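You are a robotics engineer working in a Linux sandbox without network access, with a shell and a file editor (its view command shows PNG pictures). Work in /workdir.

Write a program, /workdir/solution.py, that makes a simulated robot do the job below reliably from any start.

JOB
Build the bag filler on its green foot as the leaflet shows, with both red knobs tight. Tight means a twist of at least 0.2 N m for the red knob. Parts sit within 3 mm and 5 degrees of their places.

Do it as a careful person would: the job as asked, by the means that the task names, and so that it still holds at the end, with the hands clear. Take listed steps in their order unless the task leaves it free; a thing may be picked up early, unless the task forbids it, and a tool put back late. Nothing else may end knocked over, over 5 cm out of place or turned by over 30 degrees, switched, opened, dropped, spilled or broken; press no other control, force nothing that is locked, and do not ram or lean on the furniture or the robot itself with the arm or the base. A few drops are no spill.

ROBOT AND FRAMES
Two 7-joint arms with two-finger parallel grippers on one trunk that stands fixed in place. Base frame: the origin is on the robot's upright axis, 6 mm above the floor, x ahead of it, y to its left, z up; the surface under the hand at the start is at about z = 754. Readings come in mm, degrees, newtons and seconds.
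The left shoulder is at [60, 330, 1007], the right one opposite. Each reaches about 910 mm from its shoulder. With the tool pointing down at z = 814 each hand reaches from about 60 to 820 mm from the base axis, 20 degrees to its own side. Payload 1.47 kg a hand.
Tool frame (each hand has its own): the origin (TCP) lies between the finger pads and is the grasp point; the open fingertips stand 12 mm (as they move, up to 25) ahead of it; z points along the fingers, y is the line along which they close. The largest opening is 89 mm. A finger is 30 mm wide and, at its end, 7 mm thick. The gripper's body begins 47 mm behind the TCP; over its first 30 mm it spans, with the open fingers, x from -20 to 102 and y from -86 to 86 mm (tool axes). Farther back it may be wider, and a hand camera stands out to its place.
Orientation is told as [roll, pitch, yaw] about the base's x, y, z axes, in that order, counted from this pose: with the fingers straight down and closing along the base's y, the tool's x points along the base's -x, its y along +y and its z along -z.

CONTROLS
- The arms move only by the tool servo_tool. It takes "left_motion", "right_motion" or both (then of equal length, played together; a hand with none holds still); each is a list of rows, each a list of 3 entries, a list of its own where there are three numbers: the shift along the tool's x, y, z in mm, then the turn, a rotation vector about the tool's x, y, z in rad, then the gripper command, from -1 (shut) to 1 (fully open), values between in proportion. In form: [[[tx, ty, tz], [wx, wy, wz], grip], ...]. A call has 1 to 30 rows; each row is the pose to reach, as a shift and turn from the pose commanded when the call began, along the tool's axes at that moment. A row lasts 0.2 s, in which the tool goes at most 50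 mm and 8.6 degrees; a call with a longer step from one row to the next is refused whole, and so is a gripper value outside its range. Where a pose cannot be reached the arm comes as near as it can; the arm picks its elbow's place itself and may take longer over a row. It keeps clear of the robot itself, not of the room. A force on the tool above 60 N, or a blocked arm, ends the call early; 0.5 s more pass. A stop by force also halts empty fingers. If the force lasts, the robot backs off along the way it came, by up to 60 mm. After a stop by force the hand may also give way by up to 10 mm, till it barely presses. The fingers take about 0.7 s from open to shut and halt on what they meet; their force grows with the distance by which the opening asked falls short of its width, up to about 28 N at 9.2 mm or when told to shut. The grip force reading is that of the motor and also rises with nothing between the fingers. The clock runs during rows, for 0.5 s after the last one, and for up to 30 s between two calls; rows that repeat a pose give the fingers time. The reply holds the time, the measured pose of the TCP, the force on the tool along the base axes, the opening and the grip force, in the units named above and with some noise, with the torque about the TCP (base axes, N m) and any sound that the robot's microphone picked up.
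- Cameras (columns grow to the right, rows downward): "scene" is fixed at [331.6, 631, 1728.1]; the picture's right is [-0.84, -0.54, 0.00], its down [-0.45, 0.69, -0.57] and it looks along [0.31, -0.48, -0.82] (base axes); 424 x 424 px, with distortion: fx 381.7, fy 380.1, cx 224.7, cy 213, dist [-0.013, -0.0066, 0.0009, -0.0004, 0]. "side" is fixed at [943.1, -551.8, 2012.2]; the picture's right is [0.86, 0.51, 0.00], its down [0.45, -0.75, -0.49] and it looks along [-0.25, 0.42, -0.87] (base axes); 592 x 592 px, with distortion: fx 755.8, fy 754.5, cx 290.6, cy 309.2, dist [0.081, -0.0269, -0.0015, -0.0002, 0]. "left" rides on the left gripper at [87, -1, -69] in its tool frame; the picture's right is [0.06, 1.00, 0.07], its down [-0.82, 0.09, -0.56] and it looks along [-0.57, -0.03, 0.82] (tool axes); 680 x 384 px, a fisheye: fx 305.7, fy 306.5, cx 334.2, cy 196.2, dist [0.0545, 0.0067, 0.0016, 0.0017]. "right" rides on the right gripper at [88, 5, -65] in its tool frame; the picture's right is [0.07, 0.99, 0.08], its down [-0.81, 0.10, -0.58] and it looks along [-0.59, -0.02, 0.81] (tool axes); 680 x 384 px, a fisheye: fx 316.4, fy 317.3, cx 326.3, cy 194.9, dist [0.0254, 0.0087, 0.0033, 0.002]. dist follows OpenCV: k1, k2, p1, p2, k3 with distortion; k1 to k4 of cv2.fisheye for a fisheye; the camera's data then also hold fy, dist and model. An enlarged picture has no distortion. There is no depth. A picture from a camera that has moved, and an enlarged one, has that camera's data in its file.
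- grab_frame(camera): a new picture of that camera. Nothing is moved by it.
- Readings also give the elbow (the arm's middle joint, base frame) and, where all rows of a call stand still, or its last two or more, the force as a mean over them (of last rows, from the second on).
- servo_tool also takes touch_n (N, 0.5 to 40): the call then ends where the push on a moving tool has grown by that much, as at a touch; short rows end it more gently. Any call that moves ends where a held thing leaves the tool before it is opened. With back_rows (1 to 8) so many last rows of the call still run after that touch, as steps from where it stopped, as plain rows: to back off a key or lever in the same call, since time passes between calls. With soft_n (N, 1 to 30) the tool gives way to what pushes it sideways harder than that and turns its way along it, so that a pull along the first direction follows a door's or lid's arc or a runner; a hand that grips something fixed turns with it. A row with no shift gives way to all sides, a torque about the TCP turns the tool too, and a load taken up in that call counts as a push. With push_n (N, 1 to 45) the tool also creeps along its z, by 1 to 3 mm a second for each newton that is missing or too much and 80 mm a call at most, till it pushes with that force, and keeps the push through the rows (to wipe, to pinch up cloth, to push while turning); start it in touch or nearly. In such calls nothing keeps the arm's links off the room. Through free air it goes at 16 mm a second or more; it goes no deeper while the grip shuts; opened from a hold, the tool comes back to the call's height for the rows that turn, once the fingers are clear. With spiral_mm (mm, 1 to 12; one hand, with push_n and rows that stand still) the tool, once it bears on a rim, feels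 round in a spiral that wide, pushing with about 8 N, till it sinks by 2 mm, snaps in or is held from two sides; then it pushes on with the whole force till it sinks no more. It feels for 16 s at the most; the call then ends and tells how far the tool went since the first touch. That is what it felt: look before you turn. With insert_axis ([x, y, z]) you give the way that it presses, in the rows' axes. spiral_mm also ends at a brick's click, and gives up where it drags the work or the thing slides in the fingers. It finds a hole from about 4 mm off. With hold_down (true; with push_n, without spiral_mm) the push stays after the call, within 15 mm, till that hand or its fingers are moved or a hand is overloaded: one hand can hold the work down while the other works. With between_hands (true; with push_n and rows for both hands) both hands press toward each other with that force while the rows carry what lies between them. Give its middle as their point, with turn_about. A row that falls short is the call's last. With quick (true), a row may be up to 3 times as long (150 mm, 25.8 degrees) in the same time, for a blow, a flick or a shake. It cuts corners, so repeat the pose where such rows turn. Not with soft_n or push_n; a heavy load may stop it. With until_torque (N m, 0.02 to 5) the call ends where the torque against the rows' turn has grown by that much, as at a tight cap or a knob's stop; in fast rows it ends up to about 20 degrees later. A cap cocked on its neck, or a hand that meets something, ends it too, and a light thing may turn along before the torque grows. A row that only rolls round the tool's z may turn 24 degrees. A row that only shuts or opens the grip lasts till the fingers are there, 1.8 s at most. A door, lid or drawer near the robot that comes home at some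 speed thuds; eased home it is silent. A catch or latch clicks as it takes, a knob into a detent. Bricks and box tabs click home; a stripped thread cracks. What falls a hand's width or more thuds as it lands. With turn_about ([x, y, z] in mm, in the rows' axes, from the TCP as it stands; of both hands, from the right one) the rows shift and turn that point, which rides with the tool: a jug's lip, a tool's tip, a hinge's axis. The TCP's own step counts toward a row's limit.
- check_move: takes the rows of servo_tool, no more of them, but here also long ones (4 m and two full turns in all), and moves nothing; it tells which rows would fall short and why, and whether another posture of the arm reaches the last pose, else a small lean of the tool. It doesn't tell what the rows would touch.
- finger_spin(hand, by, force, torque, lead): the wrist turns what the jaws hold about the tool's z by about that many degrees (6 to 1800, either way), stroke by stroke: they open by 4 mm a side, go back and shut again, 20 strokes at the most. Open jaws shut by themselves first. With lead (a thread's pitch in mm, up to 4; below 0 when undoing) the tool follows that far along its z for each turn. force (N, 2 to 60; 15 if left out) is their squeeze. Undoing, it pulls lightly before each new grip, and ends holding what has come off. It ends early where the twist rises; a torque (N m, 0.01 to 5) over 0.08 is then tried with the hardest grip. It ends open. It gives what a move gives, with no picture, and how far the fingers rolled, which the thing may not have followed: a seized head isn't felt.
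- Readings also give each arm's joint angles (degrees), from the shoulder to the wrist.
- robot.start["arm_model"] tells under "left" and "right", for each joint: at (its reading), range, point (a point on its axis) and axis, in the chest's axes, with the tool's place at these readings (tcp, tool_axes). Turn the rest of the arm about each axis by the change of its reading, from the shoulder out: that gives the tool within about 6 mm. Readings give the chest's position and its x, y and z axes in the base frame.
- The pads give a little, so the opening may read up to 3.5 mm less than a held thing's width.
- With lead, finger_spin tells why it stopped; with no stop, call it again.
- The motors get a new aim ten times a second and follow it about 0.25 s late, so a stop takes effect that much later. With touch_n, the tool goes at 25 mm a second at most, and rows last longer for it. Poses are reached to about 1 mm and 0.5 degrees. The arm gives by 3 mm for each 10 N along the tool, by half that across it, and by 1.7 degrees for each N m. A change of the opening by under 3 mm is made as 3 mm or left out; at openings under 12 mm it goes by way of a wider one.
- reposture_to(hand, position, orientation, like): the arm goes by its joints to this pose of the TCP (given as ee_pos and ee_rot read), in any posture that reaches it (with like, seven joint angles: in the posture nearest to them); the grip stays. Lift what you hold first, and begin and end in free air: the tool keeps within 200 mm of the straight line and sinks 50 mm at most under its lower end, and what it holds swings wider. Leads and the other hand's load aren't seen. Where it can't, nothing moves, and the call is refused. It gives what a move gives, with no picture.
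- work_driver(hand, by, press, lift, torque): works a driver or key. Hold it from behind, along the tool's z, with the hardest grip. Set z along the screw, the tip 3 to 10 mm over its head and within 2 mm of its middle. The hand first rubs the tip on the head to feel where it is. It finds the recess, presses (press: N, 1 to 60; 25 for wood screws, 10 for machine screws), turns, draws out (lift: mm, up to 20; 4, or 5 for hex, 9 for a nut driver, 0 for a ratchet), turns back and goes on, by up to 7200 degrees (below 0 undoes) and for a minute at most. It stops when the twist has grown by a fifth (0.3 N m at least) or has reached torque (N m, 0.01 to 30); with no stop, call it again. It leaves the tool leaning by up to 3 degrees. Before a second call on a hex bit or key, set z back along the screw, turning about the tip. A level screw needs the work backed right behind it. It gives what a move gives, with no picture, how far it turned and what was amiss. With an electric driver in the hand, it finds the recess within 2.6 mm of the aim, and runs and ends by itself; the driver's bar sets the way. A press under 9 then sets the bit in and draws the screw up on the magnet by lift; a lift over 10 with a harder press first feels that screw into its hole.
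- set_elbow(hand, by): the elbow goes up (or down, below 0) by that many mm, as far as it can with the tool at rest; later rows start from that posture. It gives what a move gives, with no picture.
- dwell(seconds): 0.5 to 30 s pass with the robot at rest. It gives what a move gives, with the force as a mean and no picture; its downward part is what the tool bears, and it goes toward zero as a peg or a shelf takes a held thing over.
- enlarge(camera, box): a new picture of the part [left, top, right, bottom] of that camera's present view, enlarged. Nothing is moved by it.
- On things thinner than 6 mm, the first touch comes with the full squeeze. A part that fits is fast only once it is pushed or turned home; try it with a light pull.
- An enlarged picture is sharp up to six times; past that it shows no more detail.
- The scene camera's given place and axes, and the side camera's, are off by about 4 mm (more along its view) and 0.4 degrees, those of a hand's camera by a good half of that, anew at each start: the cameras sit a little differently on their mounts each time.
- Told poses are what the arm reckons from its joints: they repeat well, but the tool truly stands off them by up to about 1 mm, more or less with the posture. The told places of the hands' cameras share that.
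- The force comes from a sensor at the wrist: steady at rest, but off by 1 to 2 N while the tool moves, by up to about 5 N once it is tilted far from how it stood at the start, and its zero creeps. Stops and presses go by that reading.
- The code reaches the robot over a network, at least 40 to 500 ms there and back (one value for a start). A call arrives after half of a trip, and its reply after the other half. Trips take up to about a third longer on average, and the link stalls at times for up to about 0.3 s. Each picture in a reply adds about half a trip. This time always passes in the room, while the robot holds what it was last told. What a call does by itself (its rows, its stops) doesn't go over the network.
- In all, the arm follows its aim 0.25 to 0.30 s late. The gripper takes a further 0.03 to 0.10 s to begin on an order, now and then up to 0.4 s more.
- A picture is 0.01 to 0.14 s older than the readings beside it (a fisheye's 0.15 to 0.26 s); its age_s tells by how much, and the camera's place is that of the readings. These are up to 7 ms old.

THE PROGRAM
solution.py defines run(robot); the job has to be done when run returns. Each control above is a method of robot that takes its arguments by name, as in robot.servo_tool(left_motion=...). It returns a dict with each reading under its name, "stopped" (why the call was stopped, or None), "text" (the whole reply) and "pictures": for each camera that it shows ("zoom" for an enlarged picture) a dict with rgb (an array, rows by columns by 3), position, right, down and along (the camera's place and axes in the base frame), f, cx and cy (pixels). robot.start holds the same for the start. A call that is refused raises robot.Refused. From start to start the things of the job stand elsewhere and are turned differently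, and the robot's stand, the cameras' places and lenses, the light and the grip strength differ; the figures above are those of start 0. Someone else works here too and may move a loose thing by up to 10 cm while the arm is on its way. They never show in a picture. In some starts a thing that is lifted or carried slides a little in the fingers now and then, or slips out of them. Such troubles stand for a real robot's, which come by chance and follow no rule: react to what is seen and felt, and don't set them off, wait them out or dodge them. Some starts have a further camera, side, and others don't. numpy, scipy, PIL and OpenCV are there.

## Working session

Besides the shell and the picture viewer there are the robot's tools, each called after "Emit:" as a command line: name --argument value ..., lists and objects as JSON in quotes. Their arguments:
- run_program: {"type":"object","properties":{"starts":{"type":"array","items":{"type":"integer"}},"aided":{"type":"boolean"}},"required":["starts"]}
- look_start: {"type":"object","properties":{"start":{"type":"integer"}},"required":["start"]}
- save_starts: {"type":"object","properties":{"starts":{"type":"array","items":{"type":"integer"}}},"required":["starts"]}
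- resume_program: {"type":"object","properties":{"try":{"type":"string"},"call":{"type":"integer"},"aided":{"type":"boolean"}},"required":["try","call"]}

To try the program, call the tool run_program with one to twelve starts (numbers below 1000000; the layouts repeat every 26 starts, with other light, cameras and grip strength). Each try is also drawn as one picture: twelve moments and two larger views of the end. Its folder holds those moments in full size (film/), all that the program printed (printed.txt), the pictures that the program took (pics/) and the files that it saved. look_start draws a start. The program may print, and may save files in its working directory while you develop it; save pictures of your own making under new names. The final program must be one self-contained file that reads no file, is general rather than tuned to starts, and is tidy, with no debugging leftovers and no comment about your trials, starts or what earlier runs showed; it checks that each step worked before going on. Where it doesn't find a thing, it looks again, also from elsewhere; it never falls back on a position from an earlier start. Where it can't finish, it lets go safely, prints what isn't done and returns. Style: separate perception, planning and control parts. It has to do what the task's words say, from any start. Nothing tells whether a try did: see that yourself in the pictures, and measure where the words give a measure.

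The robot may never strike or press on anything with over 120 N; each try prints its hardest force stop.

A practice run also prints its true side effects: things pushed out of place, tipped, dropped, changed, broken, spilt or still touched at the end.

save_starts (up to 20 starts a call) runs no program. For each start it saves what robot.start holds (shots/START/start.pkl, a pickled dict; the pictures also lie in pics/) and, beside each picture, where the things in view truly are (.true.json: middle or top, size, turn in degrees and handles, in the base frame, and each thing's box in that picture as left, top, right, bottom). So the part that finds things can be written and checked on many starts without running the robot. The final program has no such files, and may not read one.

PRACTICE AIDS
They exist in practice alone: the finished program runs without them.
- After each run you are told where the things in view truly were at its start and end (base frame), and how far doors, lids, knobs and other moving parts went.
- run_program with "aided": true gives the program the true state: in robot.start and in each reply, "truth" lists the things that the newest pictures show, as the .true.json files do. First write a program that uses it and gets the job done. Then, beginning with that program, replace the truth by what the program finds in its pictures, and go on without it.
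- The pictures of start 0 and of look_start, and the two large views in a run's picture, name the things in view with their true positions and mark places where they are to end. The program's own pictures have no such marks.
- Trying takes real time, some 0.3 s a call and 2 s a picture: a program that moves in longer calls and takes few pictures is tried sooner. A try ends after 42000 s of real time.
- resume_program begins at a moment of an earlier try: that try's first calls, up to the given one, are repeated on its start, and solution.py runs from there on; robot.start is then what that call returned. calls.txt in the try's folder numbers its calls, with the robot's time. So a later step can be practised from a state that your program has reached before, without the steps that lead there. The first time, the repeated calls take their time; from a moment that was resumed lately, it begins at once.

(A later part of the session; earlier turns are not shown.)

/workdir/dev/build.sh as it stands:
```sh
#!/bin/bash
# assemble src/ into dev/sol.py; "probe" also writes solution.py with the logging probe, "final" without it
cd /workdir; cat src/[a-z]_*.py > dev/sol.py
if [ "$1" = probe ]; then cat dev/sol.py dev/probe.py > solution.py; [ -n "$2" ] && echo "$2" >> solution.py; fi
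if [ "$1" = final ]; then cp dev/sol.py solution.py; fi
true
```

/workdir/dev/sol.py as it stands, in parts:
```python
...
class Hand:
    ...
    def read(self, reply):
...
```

```bash
cd /workdir && cat src/d_scene.py; cat dev/probe.py; cat dev/lg; cat dev/ed.py
```

```text
# =============================================================================================
# Perception: what is where
# =============================================================================================

WORK_AREA = (340, -600, 980, 600)
TILES = [(x, y, x + 160, y + 200) for x in range(340, 980, 160) for y in range(-600, 600, 200)]
INVENTORY = {FOOT: 1, HOPPER: 1, PLATE: 1, BLOCK: 1, KNOB: 2, LEG: 2, BOARD: 1, CUP: 1}
SURE, LIKELY, SHOWN, POSSIBLE = 0.62, 0.5, 0.42, 0.33  # ratings of a pose

# The leaflet's steps: the part, its place on the foot, and how deep it goes in to get there.
Step = namedtuple("Step", "name shape place depth")
PLATE_SEAT = SLAB_TOP + LEG_BODY
PLATE_TOP = PLATE_SEAT + PLATE_THICKNESS
FREE_THREAD = SLAB_TOP + LEG_LENGTH - PLATE_TOP
STEPS = [Step("first leg", LEG, (SOCKET_X, 0, SLAB_TOP), SOCKET_TOP - SLAB_TOP),
         Step("second leg", LEG, (-SOCKET_X, 0, SLAB_TOP), SOCKET_TOP - SLAB_TOP),
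         Step("cup", CUP, (0, 0, SLAB_TOP), RING_TOP - SLAB_TOP),
         Step("bridge plate", PLATE, (0, 0, PLATE_SEAT), LEG_LENGTH - LEG_BODY),
         Step("first knob", KNOB, (SOCKET_X, 0, PLATE_TOP), FREE_THREAD),
         Step("second knob", KNOB, (-SOCKET_X, 0, PLATE_TOP), FREE_THREAD),
         Step("hopper", HOPPER, (0, 0, PLATE_TOP - SPOUT_LENGTH), SPOUT_LENGTH)]


def best_of(rated):
    return max(rated, key=lambda entry: entry[0])


class Thing:
    """A shape at a pose; tight tells of a knob that its twist has been felt."""

    def __init__(self, shape, where):
        self.shape, self.pose, self.tight = shape, where, False

    @property
    def centre(self):
        return carry(self.pose, self.shape.centre)

    @property
    def skin(self):
        return carry(self.pose, self.shape.skin)

    def distance(self, points):
        return self.shape.distance(carry(inv(self.pose), points))


class Scene:
    """The table and the things on it, as last seen."""

    def __init__(self):
        self.table, self.edge = 760.0, None
        self.things, self.mistaken, self.bare_spots = [], [], []

    def all(self, shape):
        return [thing for thing in self.things if thing.shape is shape]

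    @property
    def foot(self):
        return self.all(FOOT)[0]

    def others(self, *left_out):
        return [thing for thing in self.things if thing not in left_out]

    def screens(self, *left_out):
        return [(thing.shape.solids, thing.pose) for thing in self.others(*left_out)]

    def part_at(self, step):
        """The part that sits at a step's place, if any. A knob may still be high on its stud."""
        for foot, thing in itertools.product(self.all(FOOT), self.all(step.shape)):
            offset = inv(foot.pose @ pose(step.place)) @ thing.pose
            *aside, height = carry(offset, step.shape.centre) - step.shape.centre
            allowed = FREE_THREAD + 2 if step.shape is KNOB else 2.5
            if norm(aside) < 4.5 and -3 < height < allowed and angle_between(UP, offset[:3, 2]) < 5:
                return thing
        return None

    def built(self):
        """The foot and the parts that are in their places."""
        return self.all(FOOT) + [thing for thing in map(self.part_at, STEPS) if thing]

    def loose(self, shape):
        return [thing for thing in self.others(*self.built()) if thing.shape is shape]

    def open_steps(self):
        parts = map(self.part_at, STEPS)
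        return [step for step, part in zip(STEPS, parts) if not part or (step.shape is KNOB and not part.tight)]

    def target(self, step):
        """Where a step's part has to go, by the parts that it goes onto."""
        nominal = self.foot.pose @ pose(step.place)
        if step.shape in (LEG, CUP):
            return nominal
        if step.shape is HOPPER:
            return pose(carry(self.all(PLATE)[0].pose, UP * (PLATE_THICKNESS - SPOUT_LENGTH)), nominal[:3, :3])
        tips = [carry(self.part_at(leg).pose, UP * LEG_LENGTH) for leg in STEPS[:2]]
        if step.shape is PLATE:
            return shift(*np.mean(tips, 0)[:2], nominal[2, 3]) @ turn("z", heading(tips[0] - tips[1]))
        return shift(*tips[0 if step.place[0] > 0 else 1][:2], nominal[2, 3])

    def forget(self, thing):
        """Drops a thing that a close look did not show where it was thought to be."""
        self.things.remove(thing)
        self.mistaken.append(thing)

    def _fitted(self, thing, views, where, spread, freedom, favour=0.0):
        """The (rating, pose) that a fit of a thing reaches from a pose; what sinks into the table rates 0."""
        shape, screens = thing.shape, self.screens(thing)
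        where = fit(shape, where, views, spread, freedom, screens)
        sunk = carry(where, shape.skin)[:, 2].min() < self.table - 6
        return 0.0 if sunk else rating(shape, where, views, screens) + favour, where

    def refit(self, thing, views, spread=4.0, freedom=(6, 6, 6, 5, 5, 10), twins=()):
        """Moves a thing to where the views show it, if they do; returns its rating."""
        fitted = functools.partial(self._fitted, thing, views)
        found = [fitted(thing.pose @ twin, spread, freedom) for twin in (np.eye(4), *twins)]
        score, where = best_of(found + [fitted(thing.pose, 0.6, freedom)])
        if angle_between(UP, where[:3, 2]) < 8:
            level = fitted(levelled(thing.shape, where), 1.0, (2, 2, 2, 0.01, 0.01, 5), 0.03)
            score, where = best_of([(score, where), level])
        if score >= LIKELY:
            thing.pose = where
        return score

    def refit_mounted(self, step, views):
        """Measures the part at a step's place, which stays there unless it clearly shows otherwise.

        Tells whether the views leave room for it to be about there.
        """
        thing = self.part_at(step)
        if support(thing.shape, thing.pose, views, self.screens(thing))[1] < 0.5:
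            return True
        fitted = functools.partial(self._fitted, thing, views)
        seated = pose(carry(self.foot.pose, step.place), levelled(thing.shape, thing.pose)[:3, :3])
        spins = [np.eye(4), *KNOB.twins] if thing.shape is KNOB else [np.eye(4)]
        found = [fitted(seated @ spin, 1.2, (0.7, 0.7, 0.3, 0.3, 0.3, 8), 0.15) for spin in spins]
        found += [fitted(thing.pose @ spin, 2.5, (2, 2, 2, 2, 2, 8)) for spin in spins]
        score, thing.pose = best_of(found)
        if self.loose(PLATE):
            self._find_mouth(thing, views)
        return score >= LIKELY

    def pin_down(self, thing, views):
        """Measures a thing in close views, also if it lies otherwise than thought; tells whether it shows."""
        shape, screens = thing.shape, self.screens(thing)
        score = self.refit(thing, views, twins=shape.twins)
        area = (*(thing.centre[:2] - 30), *(thing.centre[:2] + 30))
        for rest in shape.rests:
            if score < SURE + 0.05:
                other, where = best_of([(0.0, None)] + search(shape, rest, views, self.table, area, screens))
                if other > max(score, POSSIBLE):
                    thing.pose = where
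                    score = self.refit(thing, views, twins=shape.twins)
        self._find_mouth(thing, views)
        return score >= LIKELY

    def _find_mouth(self, thing, views):
        if thing.shape is CUP and mouth_evidence(thing.pose, views, self.screens(thing)) < -1:
            thing.pose = thing.pose @ CUP_ENDS[1]

    def refit_held(self, thing, view, tool, grasp):
        """Finds how a held thing sits between the pads, where it may have slid or swung; returns its rating."""
        shape, screens, pads = thing.shape, self.screens(thing), tool @ shift(0, 0, 12)
        rocking = 8 if grasp.width < 10 else 0.5

        def fitted(where, spread, freedom, favour=0.0):
            where = adjust([(shape, where)], [view], pads, freedom, spread, screens)[0] @ where
            return support(shape, where, [view], screens)[0] + favour, where

        found = [fitted(thing.pose, 0.7, (0.4, 0.3, 0.4, rocking, 0.6, rocking), 0.1)]
        slides = [(0, 0), (4, 0), (10, 0), (18, 0), (0, 8), (0, -8), (0, 20), (0, -20), (8, 12), (8, -12)]
        for fall, swing in slides[:2] if found[0][0] > 0.85 else slides:
            where = raised(pads @ turn("y", swing) @ inv(pads) @ thing.pose, -fall)
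            found.append(fitted(where, 3.0, (3, 0.4, 3, rocking, 5, rocking)))
        score, where = best_of(found)
        if score >= POSSIBLE:
            thing.pose = where
        return score

    def _agreeing(self, where, views, spread):
        """The foot's pose near a given one, and a correction for each view that makes all agree on it.

        They disagree because an arm stands off its told pose, differently in each posture.
        """
        motion, *corrections = adjust([(FOOT, where)], views, where, (5, 5, 5, 0.01, 0.01, 3), spread,
                                      self.screens(self.foot), (0.7, 0.3), range(len(views)))
        return motion @ where, corrections

    def refit_foot(self, views):
        """Moves the foot, with what is on it, to where one hand's views show it.

        Returns the correction that they suggest for the camera's place, and the views made to agree;
        None if they don't show the foot.
        """
        foot, built, screens, found = self.foot, self.built(), self.screens(self.foot), []
        for height, spread in ((0, 1.5), (0, 4.0), (3, 3.0), (-3, 3.0)):
            where = raised(foot.pose, height)
            motion, common = adjust([(FOOT, where)], views, where, (4, 4, 1, 0.01, 0.01, 4), spread, screens, (0.15, 0.2))
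            agreeing = [view.moved(common) for view in views]
            where, corrections = self._agreeing(motion @ where, agreeing, 2.0)
            agreeing = [view.moved(correction) for view, correction in zip(agreeing, corrections)]
            found.append((rating(FOOT, where, agreeing, screens) - abs(height) / 100, where, common, agreeing))
        score, where, *result = best_of(found)
        if score < SHOWN:
            return None
        motion = where @ inv(foot.pose)
        for thing in built:
            thing.pose = motion @ thing.pose
        self.table = foot.pose[2, 3]
        return result

    def refit_built(self, view):
        """Moves all that is built a little, as one piece, to where a view shows it; returns the support."""
        built = self.built()
        bodies, screens = [(thing.shape, thing.pose) for thing in built], self.screens(*built)
        motion = adjust(bodies, [view], pose(self.foot.centre), (0.8, 0.8, 0.1, 0.01, 0.01, 0.15), 1.2, screens)[0]
        for thing in built:
            thing.pose = motion @ thing.pose
        matches = Trace(view, [(thing.shape, thing.pose) for thing in built], screens).matches()
        return (matches.sum() + 10 * SURE) / (len(matches) + 10)

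    def survey(self, views, enlarged):
        """Finds all things, first near where they were, then anywhere on the table.

        views are wide ones; enlarged(area) gives sharp views of an area, which the pale parts need.
        """
        mounted = [(thing, inv(self.foot.pose) @ thing.pose) for thing in self.built()[1:]]
        yaw = heading(self.foot.pose[:3, 0]) if mounted else 0.0
        known = self.all(FOOT)
        self._seek(FOOT, known, views, enlarged)
        self.things += [] if self.all(FOOT) else known
        if not self.all(FOOT):
            return
        views, enlarged = self._aligned(views, enlarged)
        self.foot.pose = pose(self.foot.pose[:3, 3]) @ turn("z", yaw + wrapped(heading(self.foot.pose[:3, 0]) - yaw, 180))
        for thing, place in mounted:
            thing.pose = self.foot.pose @ place
        if self.edge is None:
            self.table, self.edge = self.foot.pose[2, 3], front_edge(views, self.foot.pose[:3, 3])
        for shape in list(INVENTORY)[1:]:
            self._seek(shape, self.loose(shape), views, enlarged)
        self._add_fittings(views)
        self._find_bare_spots(views)

    def _aligned(self, views, enlarged):
        """The wide and the enlarged views, with each camera's aim so corrected that they agree on the foot."""
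        self.foot.pose, corrections = self._agreeing(levelled(FOOT, self.foot.pose), views, 4.0)

        def corrected(view):
            return view.moved(corrections[np.argmin([norm(view.eye - wide.eye) for wide in views])])

        return list(map(corrected, views)), lambda area: list(map(corrected, enlarged(area)))

    def missing(self):
        return [shape for shape, number in INVENTORY.items() if len(self.all(shape)) < number]

    def _seek(self, shape, known, views, enlarged):
        hints = known + [thing for thing in self.mistaken if thing.shape is shape]
        hints += self.all(BLOCK if shape is LEG else BOARD) or self.all(FOOT)
        self.things = self.others(*known)
        screens, found, pale = self.screens(), [], shape.colour is PALE
        seeds = [(thing.pose, thing) for thing in known]
        seeds += [(block.pose @ pose(hole), block) for block in self.all(BLOCK) for hole in BLOCK_HOLES if shape is LEG]
        for where, mark in seeds:
            near = views + (enlarged((*(mark.centre[:2] - 25), *(mark.centre[:2] + 25))) if pale else [])
            where = fit(shape, where, near, 2.0, (3, 3, 3, 1, 1, 3), screens)
            found.append((rating(shape, where, near, screens) + 0.1, where))

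        def remoteness(look):
            middle = np.add(look[1][:2], look[1][2:]) / 2
            return 110 * shape.rests.index(look[0]) + min([norm(middle - hint.centre[:2]) for hint in hints] or [0])

        areas = TILES if pale else [WORK_AREA]
        for rest, area in sorted(itertools.product(shape.rests, areas), key=remoteness):
            self._accept(shape, found, SURE if remoteness((rest, area)) < 300 or len(areas) == 1 else LIKELY)
            if shape not in self.missing():
                return
            sources, witnesses = (enlarged(area), views) if pale else (views, [])
            found += search(shape, rest, sources, self.table, area, screens, witnesses)
        self._accept(shape, found, POSSIBLE)

    def _accept(self, shape, found, least):
        """Takes the best rated poses that stand on something and lie within nothing else."""
        doubted = [thing.pose for thing in self.mistaken if thing.shape is shape]
        found = [(score - 0.12 * sum(alike(shape, where, other, 10, 15) for other in doubted), where)
                 for score, where in found]
        depth = -shape.distance(shape.centre)
        for score, where in sorted(found, key=lambda entry: -entry[0]):
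            thing = Thing(shape, where)
            apart = all(other.distance(thing.centre) > 0.7 * depth for other in self.things)
            if (score >= least and len(self.all(shape)) < INVENTORY[shape] and apart
                    and -12 < thing.skin[:, 2].min() - self.table < 45):
                self.things.append(thing)

    def _add_fittings(self, views):
        """The board is square: its fittings are turned the way that the views and the parts suggest."""
        known = self.all(FITTINGS)
        self.things = self.others(*known)

        def evidence(where):
            signs = [norm(carry(where, (0, -70, 23)) - plate.centre) < 50 for plate in self.all(PLATE)]
            signs += [norm(carry(where, (-48, 45, 71)) - hopper.centre) < 8 for hopper in self.all(HOPPER)]
            signs += [gap(where, thing.pose)[1] < 45 for thing in known]
            return rating(FITTINGS, where, views, self.screens()) + 0.3 * sum(signs)

        for holder in self.all(BLOCK) + self.all(BOARD):
            self.refit(holder, views, twins=holder.shape.twins)
        for board in self.all(BOARD):
            turns = [board.pose @ turn("z", yaw) for yaw in range(0, 360, 90)]
            self.things.append(Thing(FITTINGS, max(turns, key=evidence)))

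    def _find_bare_spots(self, views):
        """Places well within the table round which some view shows nothing but its white top."""
        around = np.vstack([circle(radius, 0, step=12)[:, :3] for radius in (15, 35, 55, 75)])

        def bare(view, points):
            pixels = view.project(points)
            light = view.lookup(view.hsv[..., 2], pixels)
            plain = view.coloured(PALE, pixels) & (abs(light - np.median(light)) < 0.25 * np.median(light))
            return (plain & view.shows(points)).mean() > 0.93

        spots = np.array(patches(range(380, 700, 30), range(-450, 451, 30), (self.table,)))
        self.bare_spots = [spot for spot in spots if carry(inv(self.edge), spot)[0] > 90
                           and any(bare(view, spot + around) for view in views)]




# ---- development probe ----
import pickle as _pickle, traceback as _tb, time as _time
np.set_printoptions(suppress=True,precision=1,linewidth=200)
_run=run;_DROPS={}
_S=dict(t=0,pic=-1,truth=None,call=0,rec=[],pics={})
_NAMES={'foot':('green filler foot',18.5),'leg':('square leg',70.75),'cup':('white bag cup',49.5),'plate':('green bridge plate',5),'hopper':('orange hopper',48.5),'knob':('red knob',10.5),'leg block':('leg block',10),'hopper board':('hopper board',23)}
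def _log(*a):
    with open('log.txt','a') as f: print(f"{_S['t']:.0f}s #{_S['call']}",*a,file=f)
def _err(thing,views=None):
    if thing.shape.name not in _NAMES: return ''
    n,cz=_NAMES[thing.shape.name];c=carry(thing.pose,[0,0,cz]);T=[t for t in _S['truth'] or [] if t['name']==n]
    s=f'{thing.shape.name}@{c} tilt {angle_between(UP,thing.pose[:3,2]):.1f}'
    if T: t=min(T,key=lambda t:norm(c-t['centre']));s+=f" err {c-t['centre']} ({t['tilt']})"
    return s
class _Robot:
    def __init__(s,r): s.r=r;s.start=r.start;s.Refused=r.Refused
    def __getattr__(s,name):
        def f(**k):
            _S['call']+=1
            try: r=getattr(s.r,name)(**k)
            except Exception as e: _log('  !!',name,repr(e)[:300]);raise
            _S['t']=r.get('t',_S['t'])
            if r.get('pictures'):
                _S['pic']+=1;p=list(r['pictures'].values())[0];p['id']=_S['pic'];_S['truth']=r.get('truth');_S['pics'][p['id']]=dict({a:b for a,b in p.items() if a!='rgb'},truth=[t for t in r.get('truth') or [] if t['name'] in [v[0] for v in _NAMES.values()]])
            elif 'left_ee_pos' in r:
                h=k.get('hand') or ('left' if 'left_motion' in k else 'right');rows=k.get(h+'_motion',[])
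                ex={a:b for a,b in r.items() if a not in('text','truth','pictures','chest position','chest axes','t') and not a.startswith(('left_','right_','stopped')) and 'allow a turn' not in a}
                _log('    .',name[:6],h[0],len(rows),{a:b for a,b in k.items() if 'motion' not in a} or '',r[h+'_ee_pos'],r[h+'_ee_rot'],'F',r[h+'_contact_force'],r[h+'_wrist_torque'],'w',r[h+'_gripper_width'],'J',np.array(r[h+'_joint angles'][4:]).round(),(r['stopped'] or '')[:150],ex or '')
            return r
        return f
def _wrap(cls,name,snap=False):
    g=getattr(cls,name)
    def f(self,*a,**k):
        t0=_time.process_time()
        if snap:
            def enc(x):
                if isinstance(x,Thing): return ('thing',self.things.index(x))
                if isinstance(x,View): return ('view',x.picture['id'],x.camera,x.white,x.opening,x.tool)
                if isinstance(x,list) and x and isinstance(x[0],View): return ('list',[enc(v) for v in x])
                if isinstance(x,Step): return ('step',STEPS.index(x))
                if isinstance(x,Grasp): return ('grasp',tuple(x))
                return ('raw',None if callable(x) else x)
            e=dict(f=name,t=_S['t'],table=self.table,edge=self.edge,spots=self.bare_spots,things=[(t.shape.name,t.pose,t.tight) for t in self.things],a=[enc(x) for x in a],k=k);_S['rec'].append(e);n=len(_S['rec'])-1
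        else: _log('>',name,*[x.side if isinstance(x,Hand) else x.shape.name if isinstance(x,(Thing,Step)) else f'cost {x.cost:.1f} lean {angle_between(-UP,x.grasp.tool[:3,2]):.0f} at {x.grasp.tool[:3,3]} open {x.grasp.opening} relay {x.stopover is not None}' if isinstance(x,Transfer) else '' for x in a])
        th=None if not snap else a[0] if isinstance(a[0],Thing) else self.foot if name in('refit_built','refit_foot') else self.part_at(a[0]) if name=='refit_mounted' else None
        before=th and th.pose
        r=g(self,*a,**k)
        if snap:
            e['after']=[(t.shape.name,t.pose,t.tight) for t in self.things]
            _log(f'  ={name}[{n}] pic{_S["pic"]}',None if r is None else f'{rating(FOOT,self.foot.pose,r[1],self.screens(self.foot)):.2f} cam {r[0][:3,3]} {10*np.degrees(vector_of(r[0]))}' if name=='refit_foot' else round(float(r),2),f'{_time.process_time()-t0:.0f}s',*([_err(th),'moved %.1f %.1f'%misfit(th.shape,before,th.pose)] if th else ['\n        '+_err(t) for t in self.things]))
        elif name in('lower','twist'): _log('  %s %.2f'%(name,r))
        return r
    setattr(cls,name,f)
def run(robot):
    for n in('refit','refit_held','refit_built','refit_foot','survey','pin_down','refit_mounted'): _wrap(Scene,n,True)
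    for n in('survey','inspect','locate','tow_foot','pick','lower','lay_down','aim','insert','start_thread','tighten','twist'): _wrap(Builder,n)
    v=Hand.view
    def view(self,*a): r=v(self,*a);r.opening=self.opening;r.white=self.white;_S['pics'][r.picture['id']]['view']=('view',r.picture['id'],r.camera,r.white,r.opening,self.tool);return r
    Hand.view=view
    tr=Builder.travel;rng=np.random.default_rng(int(abs(robot.start['left_ee_pos'][0]*10)+robot.start['pictures']['scene']['rgb'].sum()%9973));left=dict(_DROPS)
    def travel(self,hand,goal):
        if hand.load and left.get(hand.load.shape.name,0)>0 and gap(hand.tool,goal)[0]>60:
            left[hand.load.shape.name]-=1;way=self.planner.way(hand,goal);k=int(rng.integers(1,len(way)-1));_log('DROP',hand.load.shape.name,k,len(way));self.station=None
            hand.play(way[:k]);hand.asked=hand.grasp.width+10;hand.play(way[k:k+3]);hand.asked=0;hand.rest(4)
        return tr(self,hand,goal)
    Builder.travel=travel
    i=Trouble.__init__
    def init(self,m): _log('TROUBLE',m);i(self,m)
    Trouble.__init__=init
    try: _run(_Robot(robot))
    except Exception: print(_tb.format_exc()[-600:]);_log(_tb.format_exc())
    _log('END');_pickle.dump((_S['rec'],_S['pics']),open('rec.pkl','wb'))
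#!/bin/bash
# lg RUN [from [to]] : steps; with V=1 also the motions
awk -v a=${2:-0} -v b=${3:-99999} '{if($2~/^#/){n=substr($2,2)+0}; if(n>=a&&n<=b)print}' /workdir/runs/$1*/log.txt | ( [ -n "$V" ] && cat || grep -v '    \. ' ) | grep -v '^ *$' | sed -e 's/  */ /g' -e 's/\[ /[/g' -e 's/servo_ //' -e "s/'//g" -e 's/, / /g' | cut -c1-${W:-170}
def sub(f,*pairs):
    p='/workdir/'+(f if '/' in f else [x for x in __import__('glob').glob('src/'+f+'_*.py',root_dir='/workdir')][0]);s=open(p).read()
    for a,b in zip(pairs[::2],pairs[1::2]):
        if isinstance(a,tuple):
            assert s.count(a[0])==1,(a[0],s.count(a[0]));i=s.index(a[0]);j=s.index(a[1],i+1) if a[1] else len(s);s=s[:i]+b+s[j:]
        else:
            assert s.count(a)==1,(a,s.count(a));s=s.replace(a,b)
    open(p,'w').write(s)
```

```bash
cd /workdir && dev/build.sh final && python -c "import ast;ast.parse(open('solution.py').read())" && cat src/c_vision.py
```

```text
# =============================================================================================
# Perception: pictures, edge fits and searches
# =============================================================================================

EDGE_DIRECTIONS = 12
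HALO = np.array([turn("z", angle)[:3, 0] for angle in range(0, 360, 15)])


def camera_pose(picture):
    axes = np.stack([picture["right"], picture["down"], picture["along"]], 1)
    return pose(picture["position"], Rotation.from_matrix(axes).as_matrix())


def white_of(rgb):
    """The colour that the white table has in a wide picture of it."""
    pixels = rgb[::4, ::4].reshape(-1, 3).astype(float)
    least = pixels.min(1)
    white = np.median(pixels[(least >= np.percentile(least, 45)) & (least <= np.percentile(least, 75))], 0)
    return white / white.mean()


class Camera:
    """A picture's lens at some pose, riding on a tool. gripper are the solids there that block its view."""

    def __init__(self, picture, camera, tool, gripper):
        self.picture, self.camera, self.tool, self.gripper = picture, camera, tool, gripper
        self.size = np.array(picture["rgb"].shape[1::-1])
        self.focal = np.array([picture["f"], picture.get("fy", picture["f"])])
        self.middle = np.array([picture["cx"], picture["cy"]]) - 0.5
        self.fisheye = picture.get("model") == "fisheye"

    @property
    def eye(self):
        return self.camera[:3, 3]

    def moved(self, motion):
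        """The same with the camera moved on the tool, by a motion in the tool's frame."""
        result = copy.copy(self)
        result.camera = self.tool @ motion @ inv(self.tool) @ self.camera
        return result

    def project(self, points):
        local = (np.asarray(points) - self.eye) @ self.camera[:3, :3]
        if not self.fisheye:
            return local[..., :2] / np.maximum(local[..., 2:], 1.0) * self.focal + self.middle
        angle = np.arctan2(norm(local[..., :2], axis=-1, keepdims=True), local[..., 2:])
        bent = angle * np.polyval([*self.picture["dist"][::-1], 1], np.minimum(angle, 1.4) ** 2)
        return unit(local[..., :2]) * bent * self.focal + self.middle

    def jacobian(self, points):
        """Pixels per mm: for each point, 3 directions in the room by 2 in the picture."""
        return (self.project(points[:, None] + 0.1 * np.eye(3)) - self.project(points)[:, None]) / 0.1

    def inside(self, pixels, border=3):
        return ((pixels >= border) & (pixels < self.size - 1 - border)).all(-1)

    def shows(self, points, screens=()):
        visible = self.inside(self.project(points))
        for solids, where in [(self.gripper, self.tool), *screens]:
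            back = inv(where)
            local, eye = carry(back, points), carry(back, self.eye)
            for solid in solids:
                visible &= ~solid.blocks(local, eye)
        return visible


class View(Camera):
    """A picture with its camera, for finding colours and edges. white is the picture's colour cast."""

    def __init__(self, picture, tool, gripper, white):
        super().__init__(picture, camera_pose(picture), tool, gripper)
        self.white = white

    def smoothed(self):
        return cv2.GaussianBlur(self.picture["rgb"].astype(np.float32), (0, 0), 0.6 if self.fisheye else 1.0)

    def hsv(self):
        return cv2.cvtColor((self.smoothed() / self.white).astype(np.float32), cv2.COLOR_RGB2HSV)

    def slopes(self):
        return [cv2.Sobel(self.smoothed(), -1, *order) / 8 for order in ((1, 0), (0, 1))]

    def faintest(self):
        """The least slope that stands out of the picture's grain."""
        rgb, steepness = self.smoothed(), np.hypot(*[norm(slope, axis=-1) for slope in self.slopes])
        return max(0.7, 1.6 * float(np.median(steepness[rgb.max(-1) >= min(60, rgb.mean())])))

    def coloured(self, colour, pixels):
        hue, saturation, light = np.moveaxis(self.lookup(self.hsv, pixels), -1, 0)
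        return (((hue - colour[0]) % 360 <= colour[1] - colour[0])
                & (saturation >= colour[2]) & (saturation <= colour[3]) & (light > 25))

    def tints(self, points):
        """Hue and saturation at some points, as the angles and sizes of complex numbers."""
        hue, saturation, _ = self.lookup(self.hsv, self.project(points)).T
        return saturation * np.exp(1j * np.radians(hue))

    def lookup(self, image, pixels):
        at = np.clip(np.rint(pixels).astype(int), 0, self.size - 1)
        return image[at[..., 1], at[..., 0]]

    def probe(self, pixels, normals, reach):
        """Offsets and slopes of the edges that cross each normal within reach."""
        steps = np.arange(-reach - 1, reach + 2)
        tangents = normals[:, ::-1] * (-1, 1)
        spots = pixels[:, None] + steps[:, None] * normals[:, None]
        slopes = np.zeros((2, *spots.shape[:2], 3))
        for aside in (-1, 0, 1):
            at = (spots + aside * (1.0 if self.fisheye else 2.0) * tangents[:, None]).astype(np.float32)
            slopes += [cv2.remap(slope, at, None, cv2.INTER_LINEAR) / 3 for slope in self.slopes]
        across, along = [norm(np.einsum("dnsc,nd->nsc", slopes, way), axis=-1) for way in (normals, tangents)]
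        before, here, after = across[:, :-2], across[:, 1:-1], across[:, 2:]
        peak = (here > before) & (here >= after) & (here > self.faintest) & (along[:, 1:-1] < 0.55 * here)
        offsets = steps[1:-1] + peak * (after - before) / np.maximum(2 * (2 * here - before - after), 1e-6)
        return offsets, peak * here

    def edge_distances(self):
        """For each direction of an edge's normal, each pixel's distance to the next such edge."""
        dx, dy = self.slopes
        edges = cv2.Canny(*[(16 * slope).astype(np.int16) for slope in self.slopes],
                          14 * self.faintest, 28 * self.faintest, L2gradient=True) > 0
        angle = np.degrees(np.arctan2(2 * (dx * dy).sum(-1), (dx * dx - dy * dy).sum(-1))) / 2
        kinds = [edges & (abs(wrapped(angle - 180 * k / EDGE_DIRECTIONS, 180)) < 19) for k in range(EDGE_DIRECTIONS)]
        return np.stack([cv2.distanceTransform(np.uint8(~kind), cv2.DIST_L2, 3) for kind in kinds])


class Trace:
    """The edges of some bodies (shape, pose) as they should appear in a view."""

    def __init__(self, view, bodies, screens=(), clipped=True):
        outlines = [(shape.outline(carry(inv(where), view.eye)), where) for shape, where in bodies]
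        points = np.vstack([carry(where, edges[:, :3]) for edges, where in outlines])
        tangents = np.vstack([edges[:, 3:] @ where[:3, :3].T for edges, where in outlines])
        self.whole = len(points)
        if clipped:
            mutual = [(shape.solids, where) for shape, where in bodies] if len(bodies) > 1 else []
            visible = view.shows(points, [*screens, *mutual])
            points, tangents = points[visible], tangents[visible]
        self.view, self.points, self.pixels = view, points, view.project(points)
        self.jacobian = view.jacobian(points)
        self.normals = unit(np.einsum("ni,nij->nj", tangents, self.jacobian))[:, ::-1] * (-1, 1)
        self.gradient = np.einsum("nij,nj->ni", self.jacobian, self.normals)
        self.scale = norm(self.gradient, axis=1)

    def rates(self, frame):
        """How far the samples move across their edges for shifts along a frame's axes and turns about them."""
        lever = np.cross(self.points - frame[:3, 3], self.gradient)
        return np.hstack([self.gradient @ frame[:3, :3], lever @ frame[:3, :3]])

    def matches(self):
        """For each sample, how closely (0 to 1) an edge of the picture runs along it.

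        From afar the camera's aim is less sure, so there the trace may shift a little as a whole.
        """
        if not len(self.points):
            return np.zeros(0)
        width = np.maximum(0.35 * self.scale, 0.9)[:, None]
        play = max(0.0, norm(self.points.mean(0) - self.view.eye) - 330) / 80 * self.scale.mean()
        shifts = np.array(list(itertools.product(np.r_[0, spaced(-play, play, width.mean())], repeat=2)))
        offsets, slopes = self.view.probe(self.pixels, self.normals, int(2.5 * width.max() + play) + 1)
        offsets = offsets - (shifts @ self.normals.T)[..., None]
        clear = slopes > self.view.faintest * (0.8 + 0.22 * width)
        return max((clear * np.exp(-0.5 * (offsets / width) ** 4)).max(2), key=np.sum)


def adjust(bodies, views, pivot, freedom, spread, screens=(), sway=(1e-3, 1e-3), cameras=None):
    """The motions of the bodies, and of each camera on its tool, that lay their edges on those in the views.

    freedom tells how far the bodies are expected to be off, along (mm) and about (degrees) the axes
    of the pose pivot, and sway the same of a camera. cameras numbers each view's camera, if there
    are several. Edges are first sought about spread mm away, then ever closer.
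    """
    cameras = cameras or [0] * len(views)
    motions = [np.eye(4)] * (max(cameras) + 2)
    leeway = np.array([freedom] + [np.repeat(sway, 3)] * (max(cameras) + 1)) * np.repeat([1, np.pi / 180], 3)
    stiffness, state = np.diag(1 / leeway.ravel() ** 2), np.zeros(leeway.size)
    for width in [*np.geomspace(spread, 0.25, 2 + int(3 * np.log(spread / 0.25))), 0.2]:
        probes, moved = [], [(shape, motions[0] @ where) for shape, where in bodies]
        for view, camera in zip(views, cameras):
            trace = Trace(view.moved(motions[camera + 1]), moved, screens)
            if len(trace.points) > 5:
                sigma = np.clip(width * trace.scale, 0.8, 30)[:, None]
                rows = np.zeros((len(sigma), *leeway.shape))
                rows[:, 0], rows[:, camera + 1] = trace.rates(pivot @ pose(state[:3])), -trace.rates(view.tool)
                edges = view.probe(trace.pixels, trace.normals, int(2.5 * sigma.max()) + 1)
                probes.append((rows.reshape(len(sigma), -1), sigma, *edges))
        step = np.zeros(leeway.size)
        for _ in range(4):
            matrix, vector = stiffness.copy(), -stiffness @ state
            for rows, sigma, offsets, slopes in probes:
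                weights = slopes / (slopes + 8) * np.exp(-0.5 * ((offsets - (rows @ step)[:, None]) / sigma) ** 2)
                total = weights.sum(1) + 1e-9
                trust = total / (total + 0.1) / (4 * sigma[:, 0] ** 2)
                matrix += rows.T @ (rows * trust[:, None])
                vector += rows.T @ (trust * (weights * offsets).sum(1) / total)
            step = np.linalg.solve(matrix, vector)
        state += step
        motions = [pose(part[:3], rotation_of(part[3:])) for part in state.reshape(-1, 6)]
        motions[0] = pivot @ motions[0] @ inv(pivot)
    return motions


def fit(shape, where, views, spread=3.0, freedom=(6, 6, 6, 5, 5, 10), screens=()):
    """The pose near a given one at which a shape agrees best with the views."""
    return adjust([(shape, where)], views, pose(carry(where, shape.centre)), freedom, spread, screens)[0] @ where


def colour_support(shape, where, view, screens):
    """How well (0 to 1) a shape shows its colour in a view and stands out by it from what is round it."""
    spots = carry(where, shape.patches)
    spots = spots[view.shows(spots, screens)]
    share = (view.coloured(shape.colour, view.project(spots)).sum() + 1) / (len(spots) + 1)
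    if len(spots) and shape.colour is not PALE:
        centre = carry(where, shape.centre)
        halo = carry(pose(centre) @ aligning(UP, centre - view.eye), 1.3 * shape.radius * HALO)
        share = min(share, 1 - (abs(view.tints(halo) - np.median(view.tints(spots))) < 0.12).mean())
    return min(1.0, 0.2 + 1.6 * share)


def support(shape, where, views, screens=()):
    """How well the views bear out a pose (0 to 1), and how many outlines' worth they show of it."""
    score = shown = 0.0
    for view in views:
        trace = Trace(view, [(shape, where)], screens)
        if len(trace.points) > 5:
            score += trace.matches().sum() / trace.whole * colour_support(shape, where, view, screens)
            shown += len(trace.points) / trace.whole
    return score / max(shown, 1e-6), shown


def mouth_slant(where, eye):
    """How squarely (-1 to 1) the open end of the cup at a pose faces an eye."""
    return unit(carry(inv(where), eye) - UP * CUP_HEIGHT)[2]


def mouth_evidence(where, views, screens=()):
    """How clearly the cup's inner rim shows at the end where a pose has it; below 0 if at the other end."""
    total = 0.0
    for view, (sign, end) in itertools.product(views, zip((1, -1), CUP_ENDS)):
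        trace = Trace(view, [(CUP, where @ end)], screens)
        rim = norm(carry(inv(where), trace.points)[:, :2], axis=1) < 25
        total += sign * max(0.0, mouth_slant(where @ end, view.eye) - 0.25) * (trace.matches()[rim] - 0.4).sum()
    return total


def mount_error(view):
    """How a hand camera sits off its told place, from a view of its open fingers; None if unclear."""
    trace = Trace(view, [(FINGERS, view.tool)])
    aside = 0.7 * trace.scale[:, None] * trace.normals
    offsets = np.array(patches(spaced(-7, 7, 0.5), spaced(-7, 7, 0.5), spaced(-12, 12, 1))) @ view.camera[:3, :3].T
    pixels, light = view.project(trace.points + offsets[:, None]), np.log(view.hsv[..., 2] + 20)
    contrast = np.minimum(view.lookup(light, pixels + aside) - view.lookup(light, pixels - aside), 0.6).mean(1)
    seen = pose(offsets[contrast.argmax()]) @ view.tool
    seen = adjust([(FINGERS, seen)], [view], view.camera, (2, 2, 4, 0.01, 0.01, 0.2), 0.6)[0] @ seen
    if Trace(view, [(FINGERS, seen)]).matches().mean() < 0.75:
        return None
    return inv(seen) @ view.tool


def guesses(shape, rest, view, table, area, count):
    """The likeliest poses of a shape at rest within an area (x0, y0, x1, y1), from one view."""
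    step = float(np.clip(shape.radius / (20 if rest[0] == 0 else 16), 2.5, 6))
    period = shape.period if rest[0] in (0, 180) else 360
    yaws = spaced(0, period, min(15, np.degrees(2 * step / shape.radius)))[:-1] if period else [0]
    if shape is LEG and rest[0] == 0:
        yaws = yaws[::2]
    borders = [spaced(area[i], area[i + 2], 24 * step) for i in (0, 1)]
    halves = [(border[1] - border[0]) / 2 for border in borders]
    grid = np.array(list(itertools.product(*[np.arange(-half, half, step) for half in halves])))
    distances, found = view.edge_distances, []
    for x, y in itertools.product(*[border[:-1] + half for border, half in zip(borders, halves)]):
        centres = view.project(np.c_[grid + (x, y), np.full(len(grid), table + rest[1])])
        shifts = grid[view.inside(centres)]
        if not view.coloured(shape.colour, centres[view.inside(centres)]).any():
            continue
        for yaw in yaws:
            where = shape.resting(x, y, table, rest, yaw)
            spots = carry(where, shape.patches)
            pixels = view.project(spots)[:, None] + shifts @ view.jacobian(spots)[:, :2]
            likely = shifts[view.coloured(shape.colour, pixels).mean(0) >= 0.4]
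            if not len(likely):
                continue
            trace = Trace(view, [(shape, where)], clipped=False)
            some = np.linspace(0, len(trace.points) - 1, 64).astype(int)
            pixels = trace.pixels[some, None] + likely @ trace.jacobian[some, :2]
            at = np.clip(np.rint(pixels).astype(int), 0, view.size - 1)
            angles = np.arctan2(trace.normals[some, 1], trace.normals[some, 0])
            kinds = np.rint(angles / np.pi * EDGE_DIRECTIONS).astype(int)[:, None]
            reach = 1.3 + 1.1 * step * trace.scale[some, None]
            along, across = [np.maximum(1 - distances[k % EDGE_DIRECTIONS, at[..., 1], at[..., 0]] / reach, 0).mean(0)
                             for k in (kinds, kinds + EDGE_DIRECTIONS // 2)]
            scores = along - 0.4 * across
            found.append((scores.max(), shift(*likely[scores.argmax()], 0) @ where))
    chosen = []
    for score, where in sorted(found, key=lambda entry: -entry[0]):
        if score < 0.15 or len(chosen) == count:
            break
        if not any(alike(shape, where, other, 4 * step, 25) for other in chosen):
            chosen.append(where)
    return chosen


def misfit(shape, a, b):
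    """Distance and angle between two poses of a shape, leaving out turns that don't show."""
    relative = inv(a) @ b
    tilt = angle_between(UP, relative[:3, 2])
    spin = heading((aligning(relative[:3, 2], UP) @ relative)[:3, 0])
    spin = wrapped(spin, shape.period) if shape.period else 0.0
    return float(norm(carry(relative, shape.centre) - shape.centre)), float(np.hypot(tilt, spin))


def levelled(shape, where):
    """The pose set exactly upright about the shape's centre."""
    return turned_about(carry(where, shape.centre), aligning(where[:3, 2], UP)) @ where


def alike(shape, a, b, distance, angle):
    off, turned = misfit(shape, a, b)
    return off <= distance and turned <= angle


def rating(shape, where, views, screens=()):
    """The support of a pose, lessened where little of the shape shows."""
    score, shown = support(shape, where, views, screens)
    return score * min(1.0, 0.5 + shown)


def search(shape, rest, views, table, area, screens=(), witnesses=()):
    """Poses of a shape at rest that the views suggest, as (rating, pose); witnesses are further views."""
    found, everything = [], [*views, *witnesses]
    for view in views:
        for where in guesses(shape, rest, view, table, area, 4):
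            where = fit(shape, where, [view], 3.0, screens=screens)
            if support(shape, where, [view], screens)[0] >= 0.4:
                where = fit(shape, where, everything, 4.0, screens=screens)
                found.append((rating(shape, where, everything, screens), where))
    return found


def front_edge(views, spot):
    """The table's edge before a spot on it, as a pose whose x points inward: the longest step in brightness."""
    best = (0.0, pose(spot) @ shift(-200, 0, 0))
    depths, lengths = np.arange(-550.0, -180, 3), np.arange(-500.0, 501, 20)
    grid = np.array(patches(depths, lengths, (0,))).reshape(len(depths), -1, 3)
    for yaw in range(-40, 41):
        points = carry(pose(spot) @ turn("z", yaw), grid)
        steps = []
        for view in views:
            light = np.log(view.lookup(view.hsv[..., 2], view.project(points)) + 20)
            shown = view.shows(points.reshape(-1, 3)).reshape(light.shape)
            near, far = light[5:-3] - light[3:-5], light[8:] - light[:-8]
            step = np.minimum(abs(near), abs(far)) * (near * far > 0)
            steps.append(((np.minimum(step, 0.1) - 0.03) * (shown[8:] & shown[:-8])).sum(1))
        total = np.sum(steps, 0)
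        if total.max() > best[0]:
            best = (total.max(), pose(spot) @ turn("z", yaw) @ shift(depths[4 + total.argmax()], 0, 0))
    return best[1]
```

Emit:
run_program --starts '[130,132]' --aided false

```text
start 130: the program ran to its end; ended at 1003 s after 364 calls; force stops 0; side effects: none; picture: runs/017_start130/film.png
truly, at the start (base frame, mm): green filler foot middle [698.0, -2.0, 772.0], turned -138.0 degrees; square leg middle [651.0, 272.0, 830.0], turned 99.0 degrees; square leg middle [662.0, 203.0, 830.0], turned -167.0 degrees; white bag cup middle [709.0, -329.0, 811.0], turned 0.0 degrees; green bridge plate middle [598.0, -274.0, 773.0], turned -35.0 degrees; orange hopper middle [755.0, -200.0, 811.0], turned -99.0 degrees; red knob middle [605.0, 257.0, 784.0], turned -126.0 degrees; red knob middle [603.0, 180.0, 784.0], turned 169.0 degrees; hopper board middle [675.0, -241.0, 777.0], turned -79.0 degrees
truly, at the end (base frame, mm): green filler foot middle [552.0, -9.0, 772.0], turned -177.0 degrees; square leg middle [472.0, -13.0, 836.0], turned 92.0 degrees; square leg middle [632.0, -5.0, 836.0], turned -178.0 degrees; white bag cup middle [553.0, -10.0, 815.0], turned 47.0 degrees; green bridge plate middle [552.0, -10.0, 896.0], turned 3.0 degrees; orange hopper middle [552.0, -10.0, 914.0], turned -82.0 degrees; red knob middle [472.0, -13.0, 911.0], turned -49.0 degrees; red knob middle [632.0, -5.0, 911.0], turned 23.0 degrees; white counting dish middle [398.0, -633.0, 770.0], turned -39.0 degrees; leg block middle [632.0, 234.0, 764.0], turned -81.0 degrees
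truly, parts that move: carton flap turns from 0 (shut) to 80 (open) degrees: -0.1 at the start, -0.1 to -0.1 on the way, -0.1 at the end
Trouble: the foot did not slide freely
Trouble: the knob has moved
The bag filler is built and both knobs are tight.

start 132: the program ran to its end; ended at 1331 s after 558 calls; force stops 0; side effects: none; picture: runs/017_start132/film.png
truly, at the start (base frame, mm): green filler foot middle [638.0, -124.0, 777.0], turned -30.0 degrees; square leg middle [642.0, 77.0, 835.0], turned 149.0 degrees; square leg middle [609.0, 16.0, 835.0], turned 61.0 degrees; white bag cup middle [566.0, -458.0, 816.0], turned 107.0 degrees; green bridge plate middle [497.0, -357.0, 781.0], turned 80.0 degrees; orange hopper middle [619.0, -354.0, 818.0], turned 159.0 degrees; red knob middle [576.0, 84.0, 789.0], turned -154.0 degrees; red knob middle [562.0, 25.0, 789.0], turned -71.0 degrees; hopper board middle [563.0, -389.0, 781.0], turned -105.0 degrees; leg block middle [603.0, 59.0, 768.0], turned -119.0 degrees
truly, at the end (base frame, mm): green filler foot middle [474.0, -88.0, 777.0], turned -8.0 degrees; square leg middle [395.0, -77.0, 841.0], turned 171.0 degrees; square leg middle [554.0, -99.0, 841.0], turned 81.0 degrees; white bag cup middle [474.0, -89.0, 820.0], turned 159.0 degrees; green bridge plate middle [475.0, -88.0, 900.0], turned 172.0 degrees; orange hopper middle [475.0, -88.0, 919.0], turned -165.0 degrees; red knob middle [554.0, -99.0, 916.0], turned -14.0 degrees; red knob middle [395.0, -77.0, 916.0], turned 167.0 degrees; hopper board middle [563.0, -389.0, 781.0], turned -105.0 degrees; white counting dish middle [282.0, -653.0, 774.0], turned -93.0 degrees
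truly, parts that move: carton flap turns from 0 (shut) to 80 (open) degrees: -0.1 at the start, -0.1 to -0.1 on the way, -0.1 at the end; kitchen scale tare button slides from 0 (shut) to 2 (open) mm: -0 at the start, -0 to -0 on the way, -0 at the end
Not done: cup
```

```bash
cd /workdir && dev/build.sh probe
```

```text
(no output)
```

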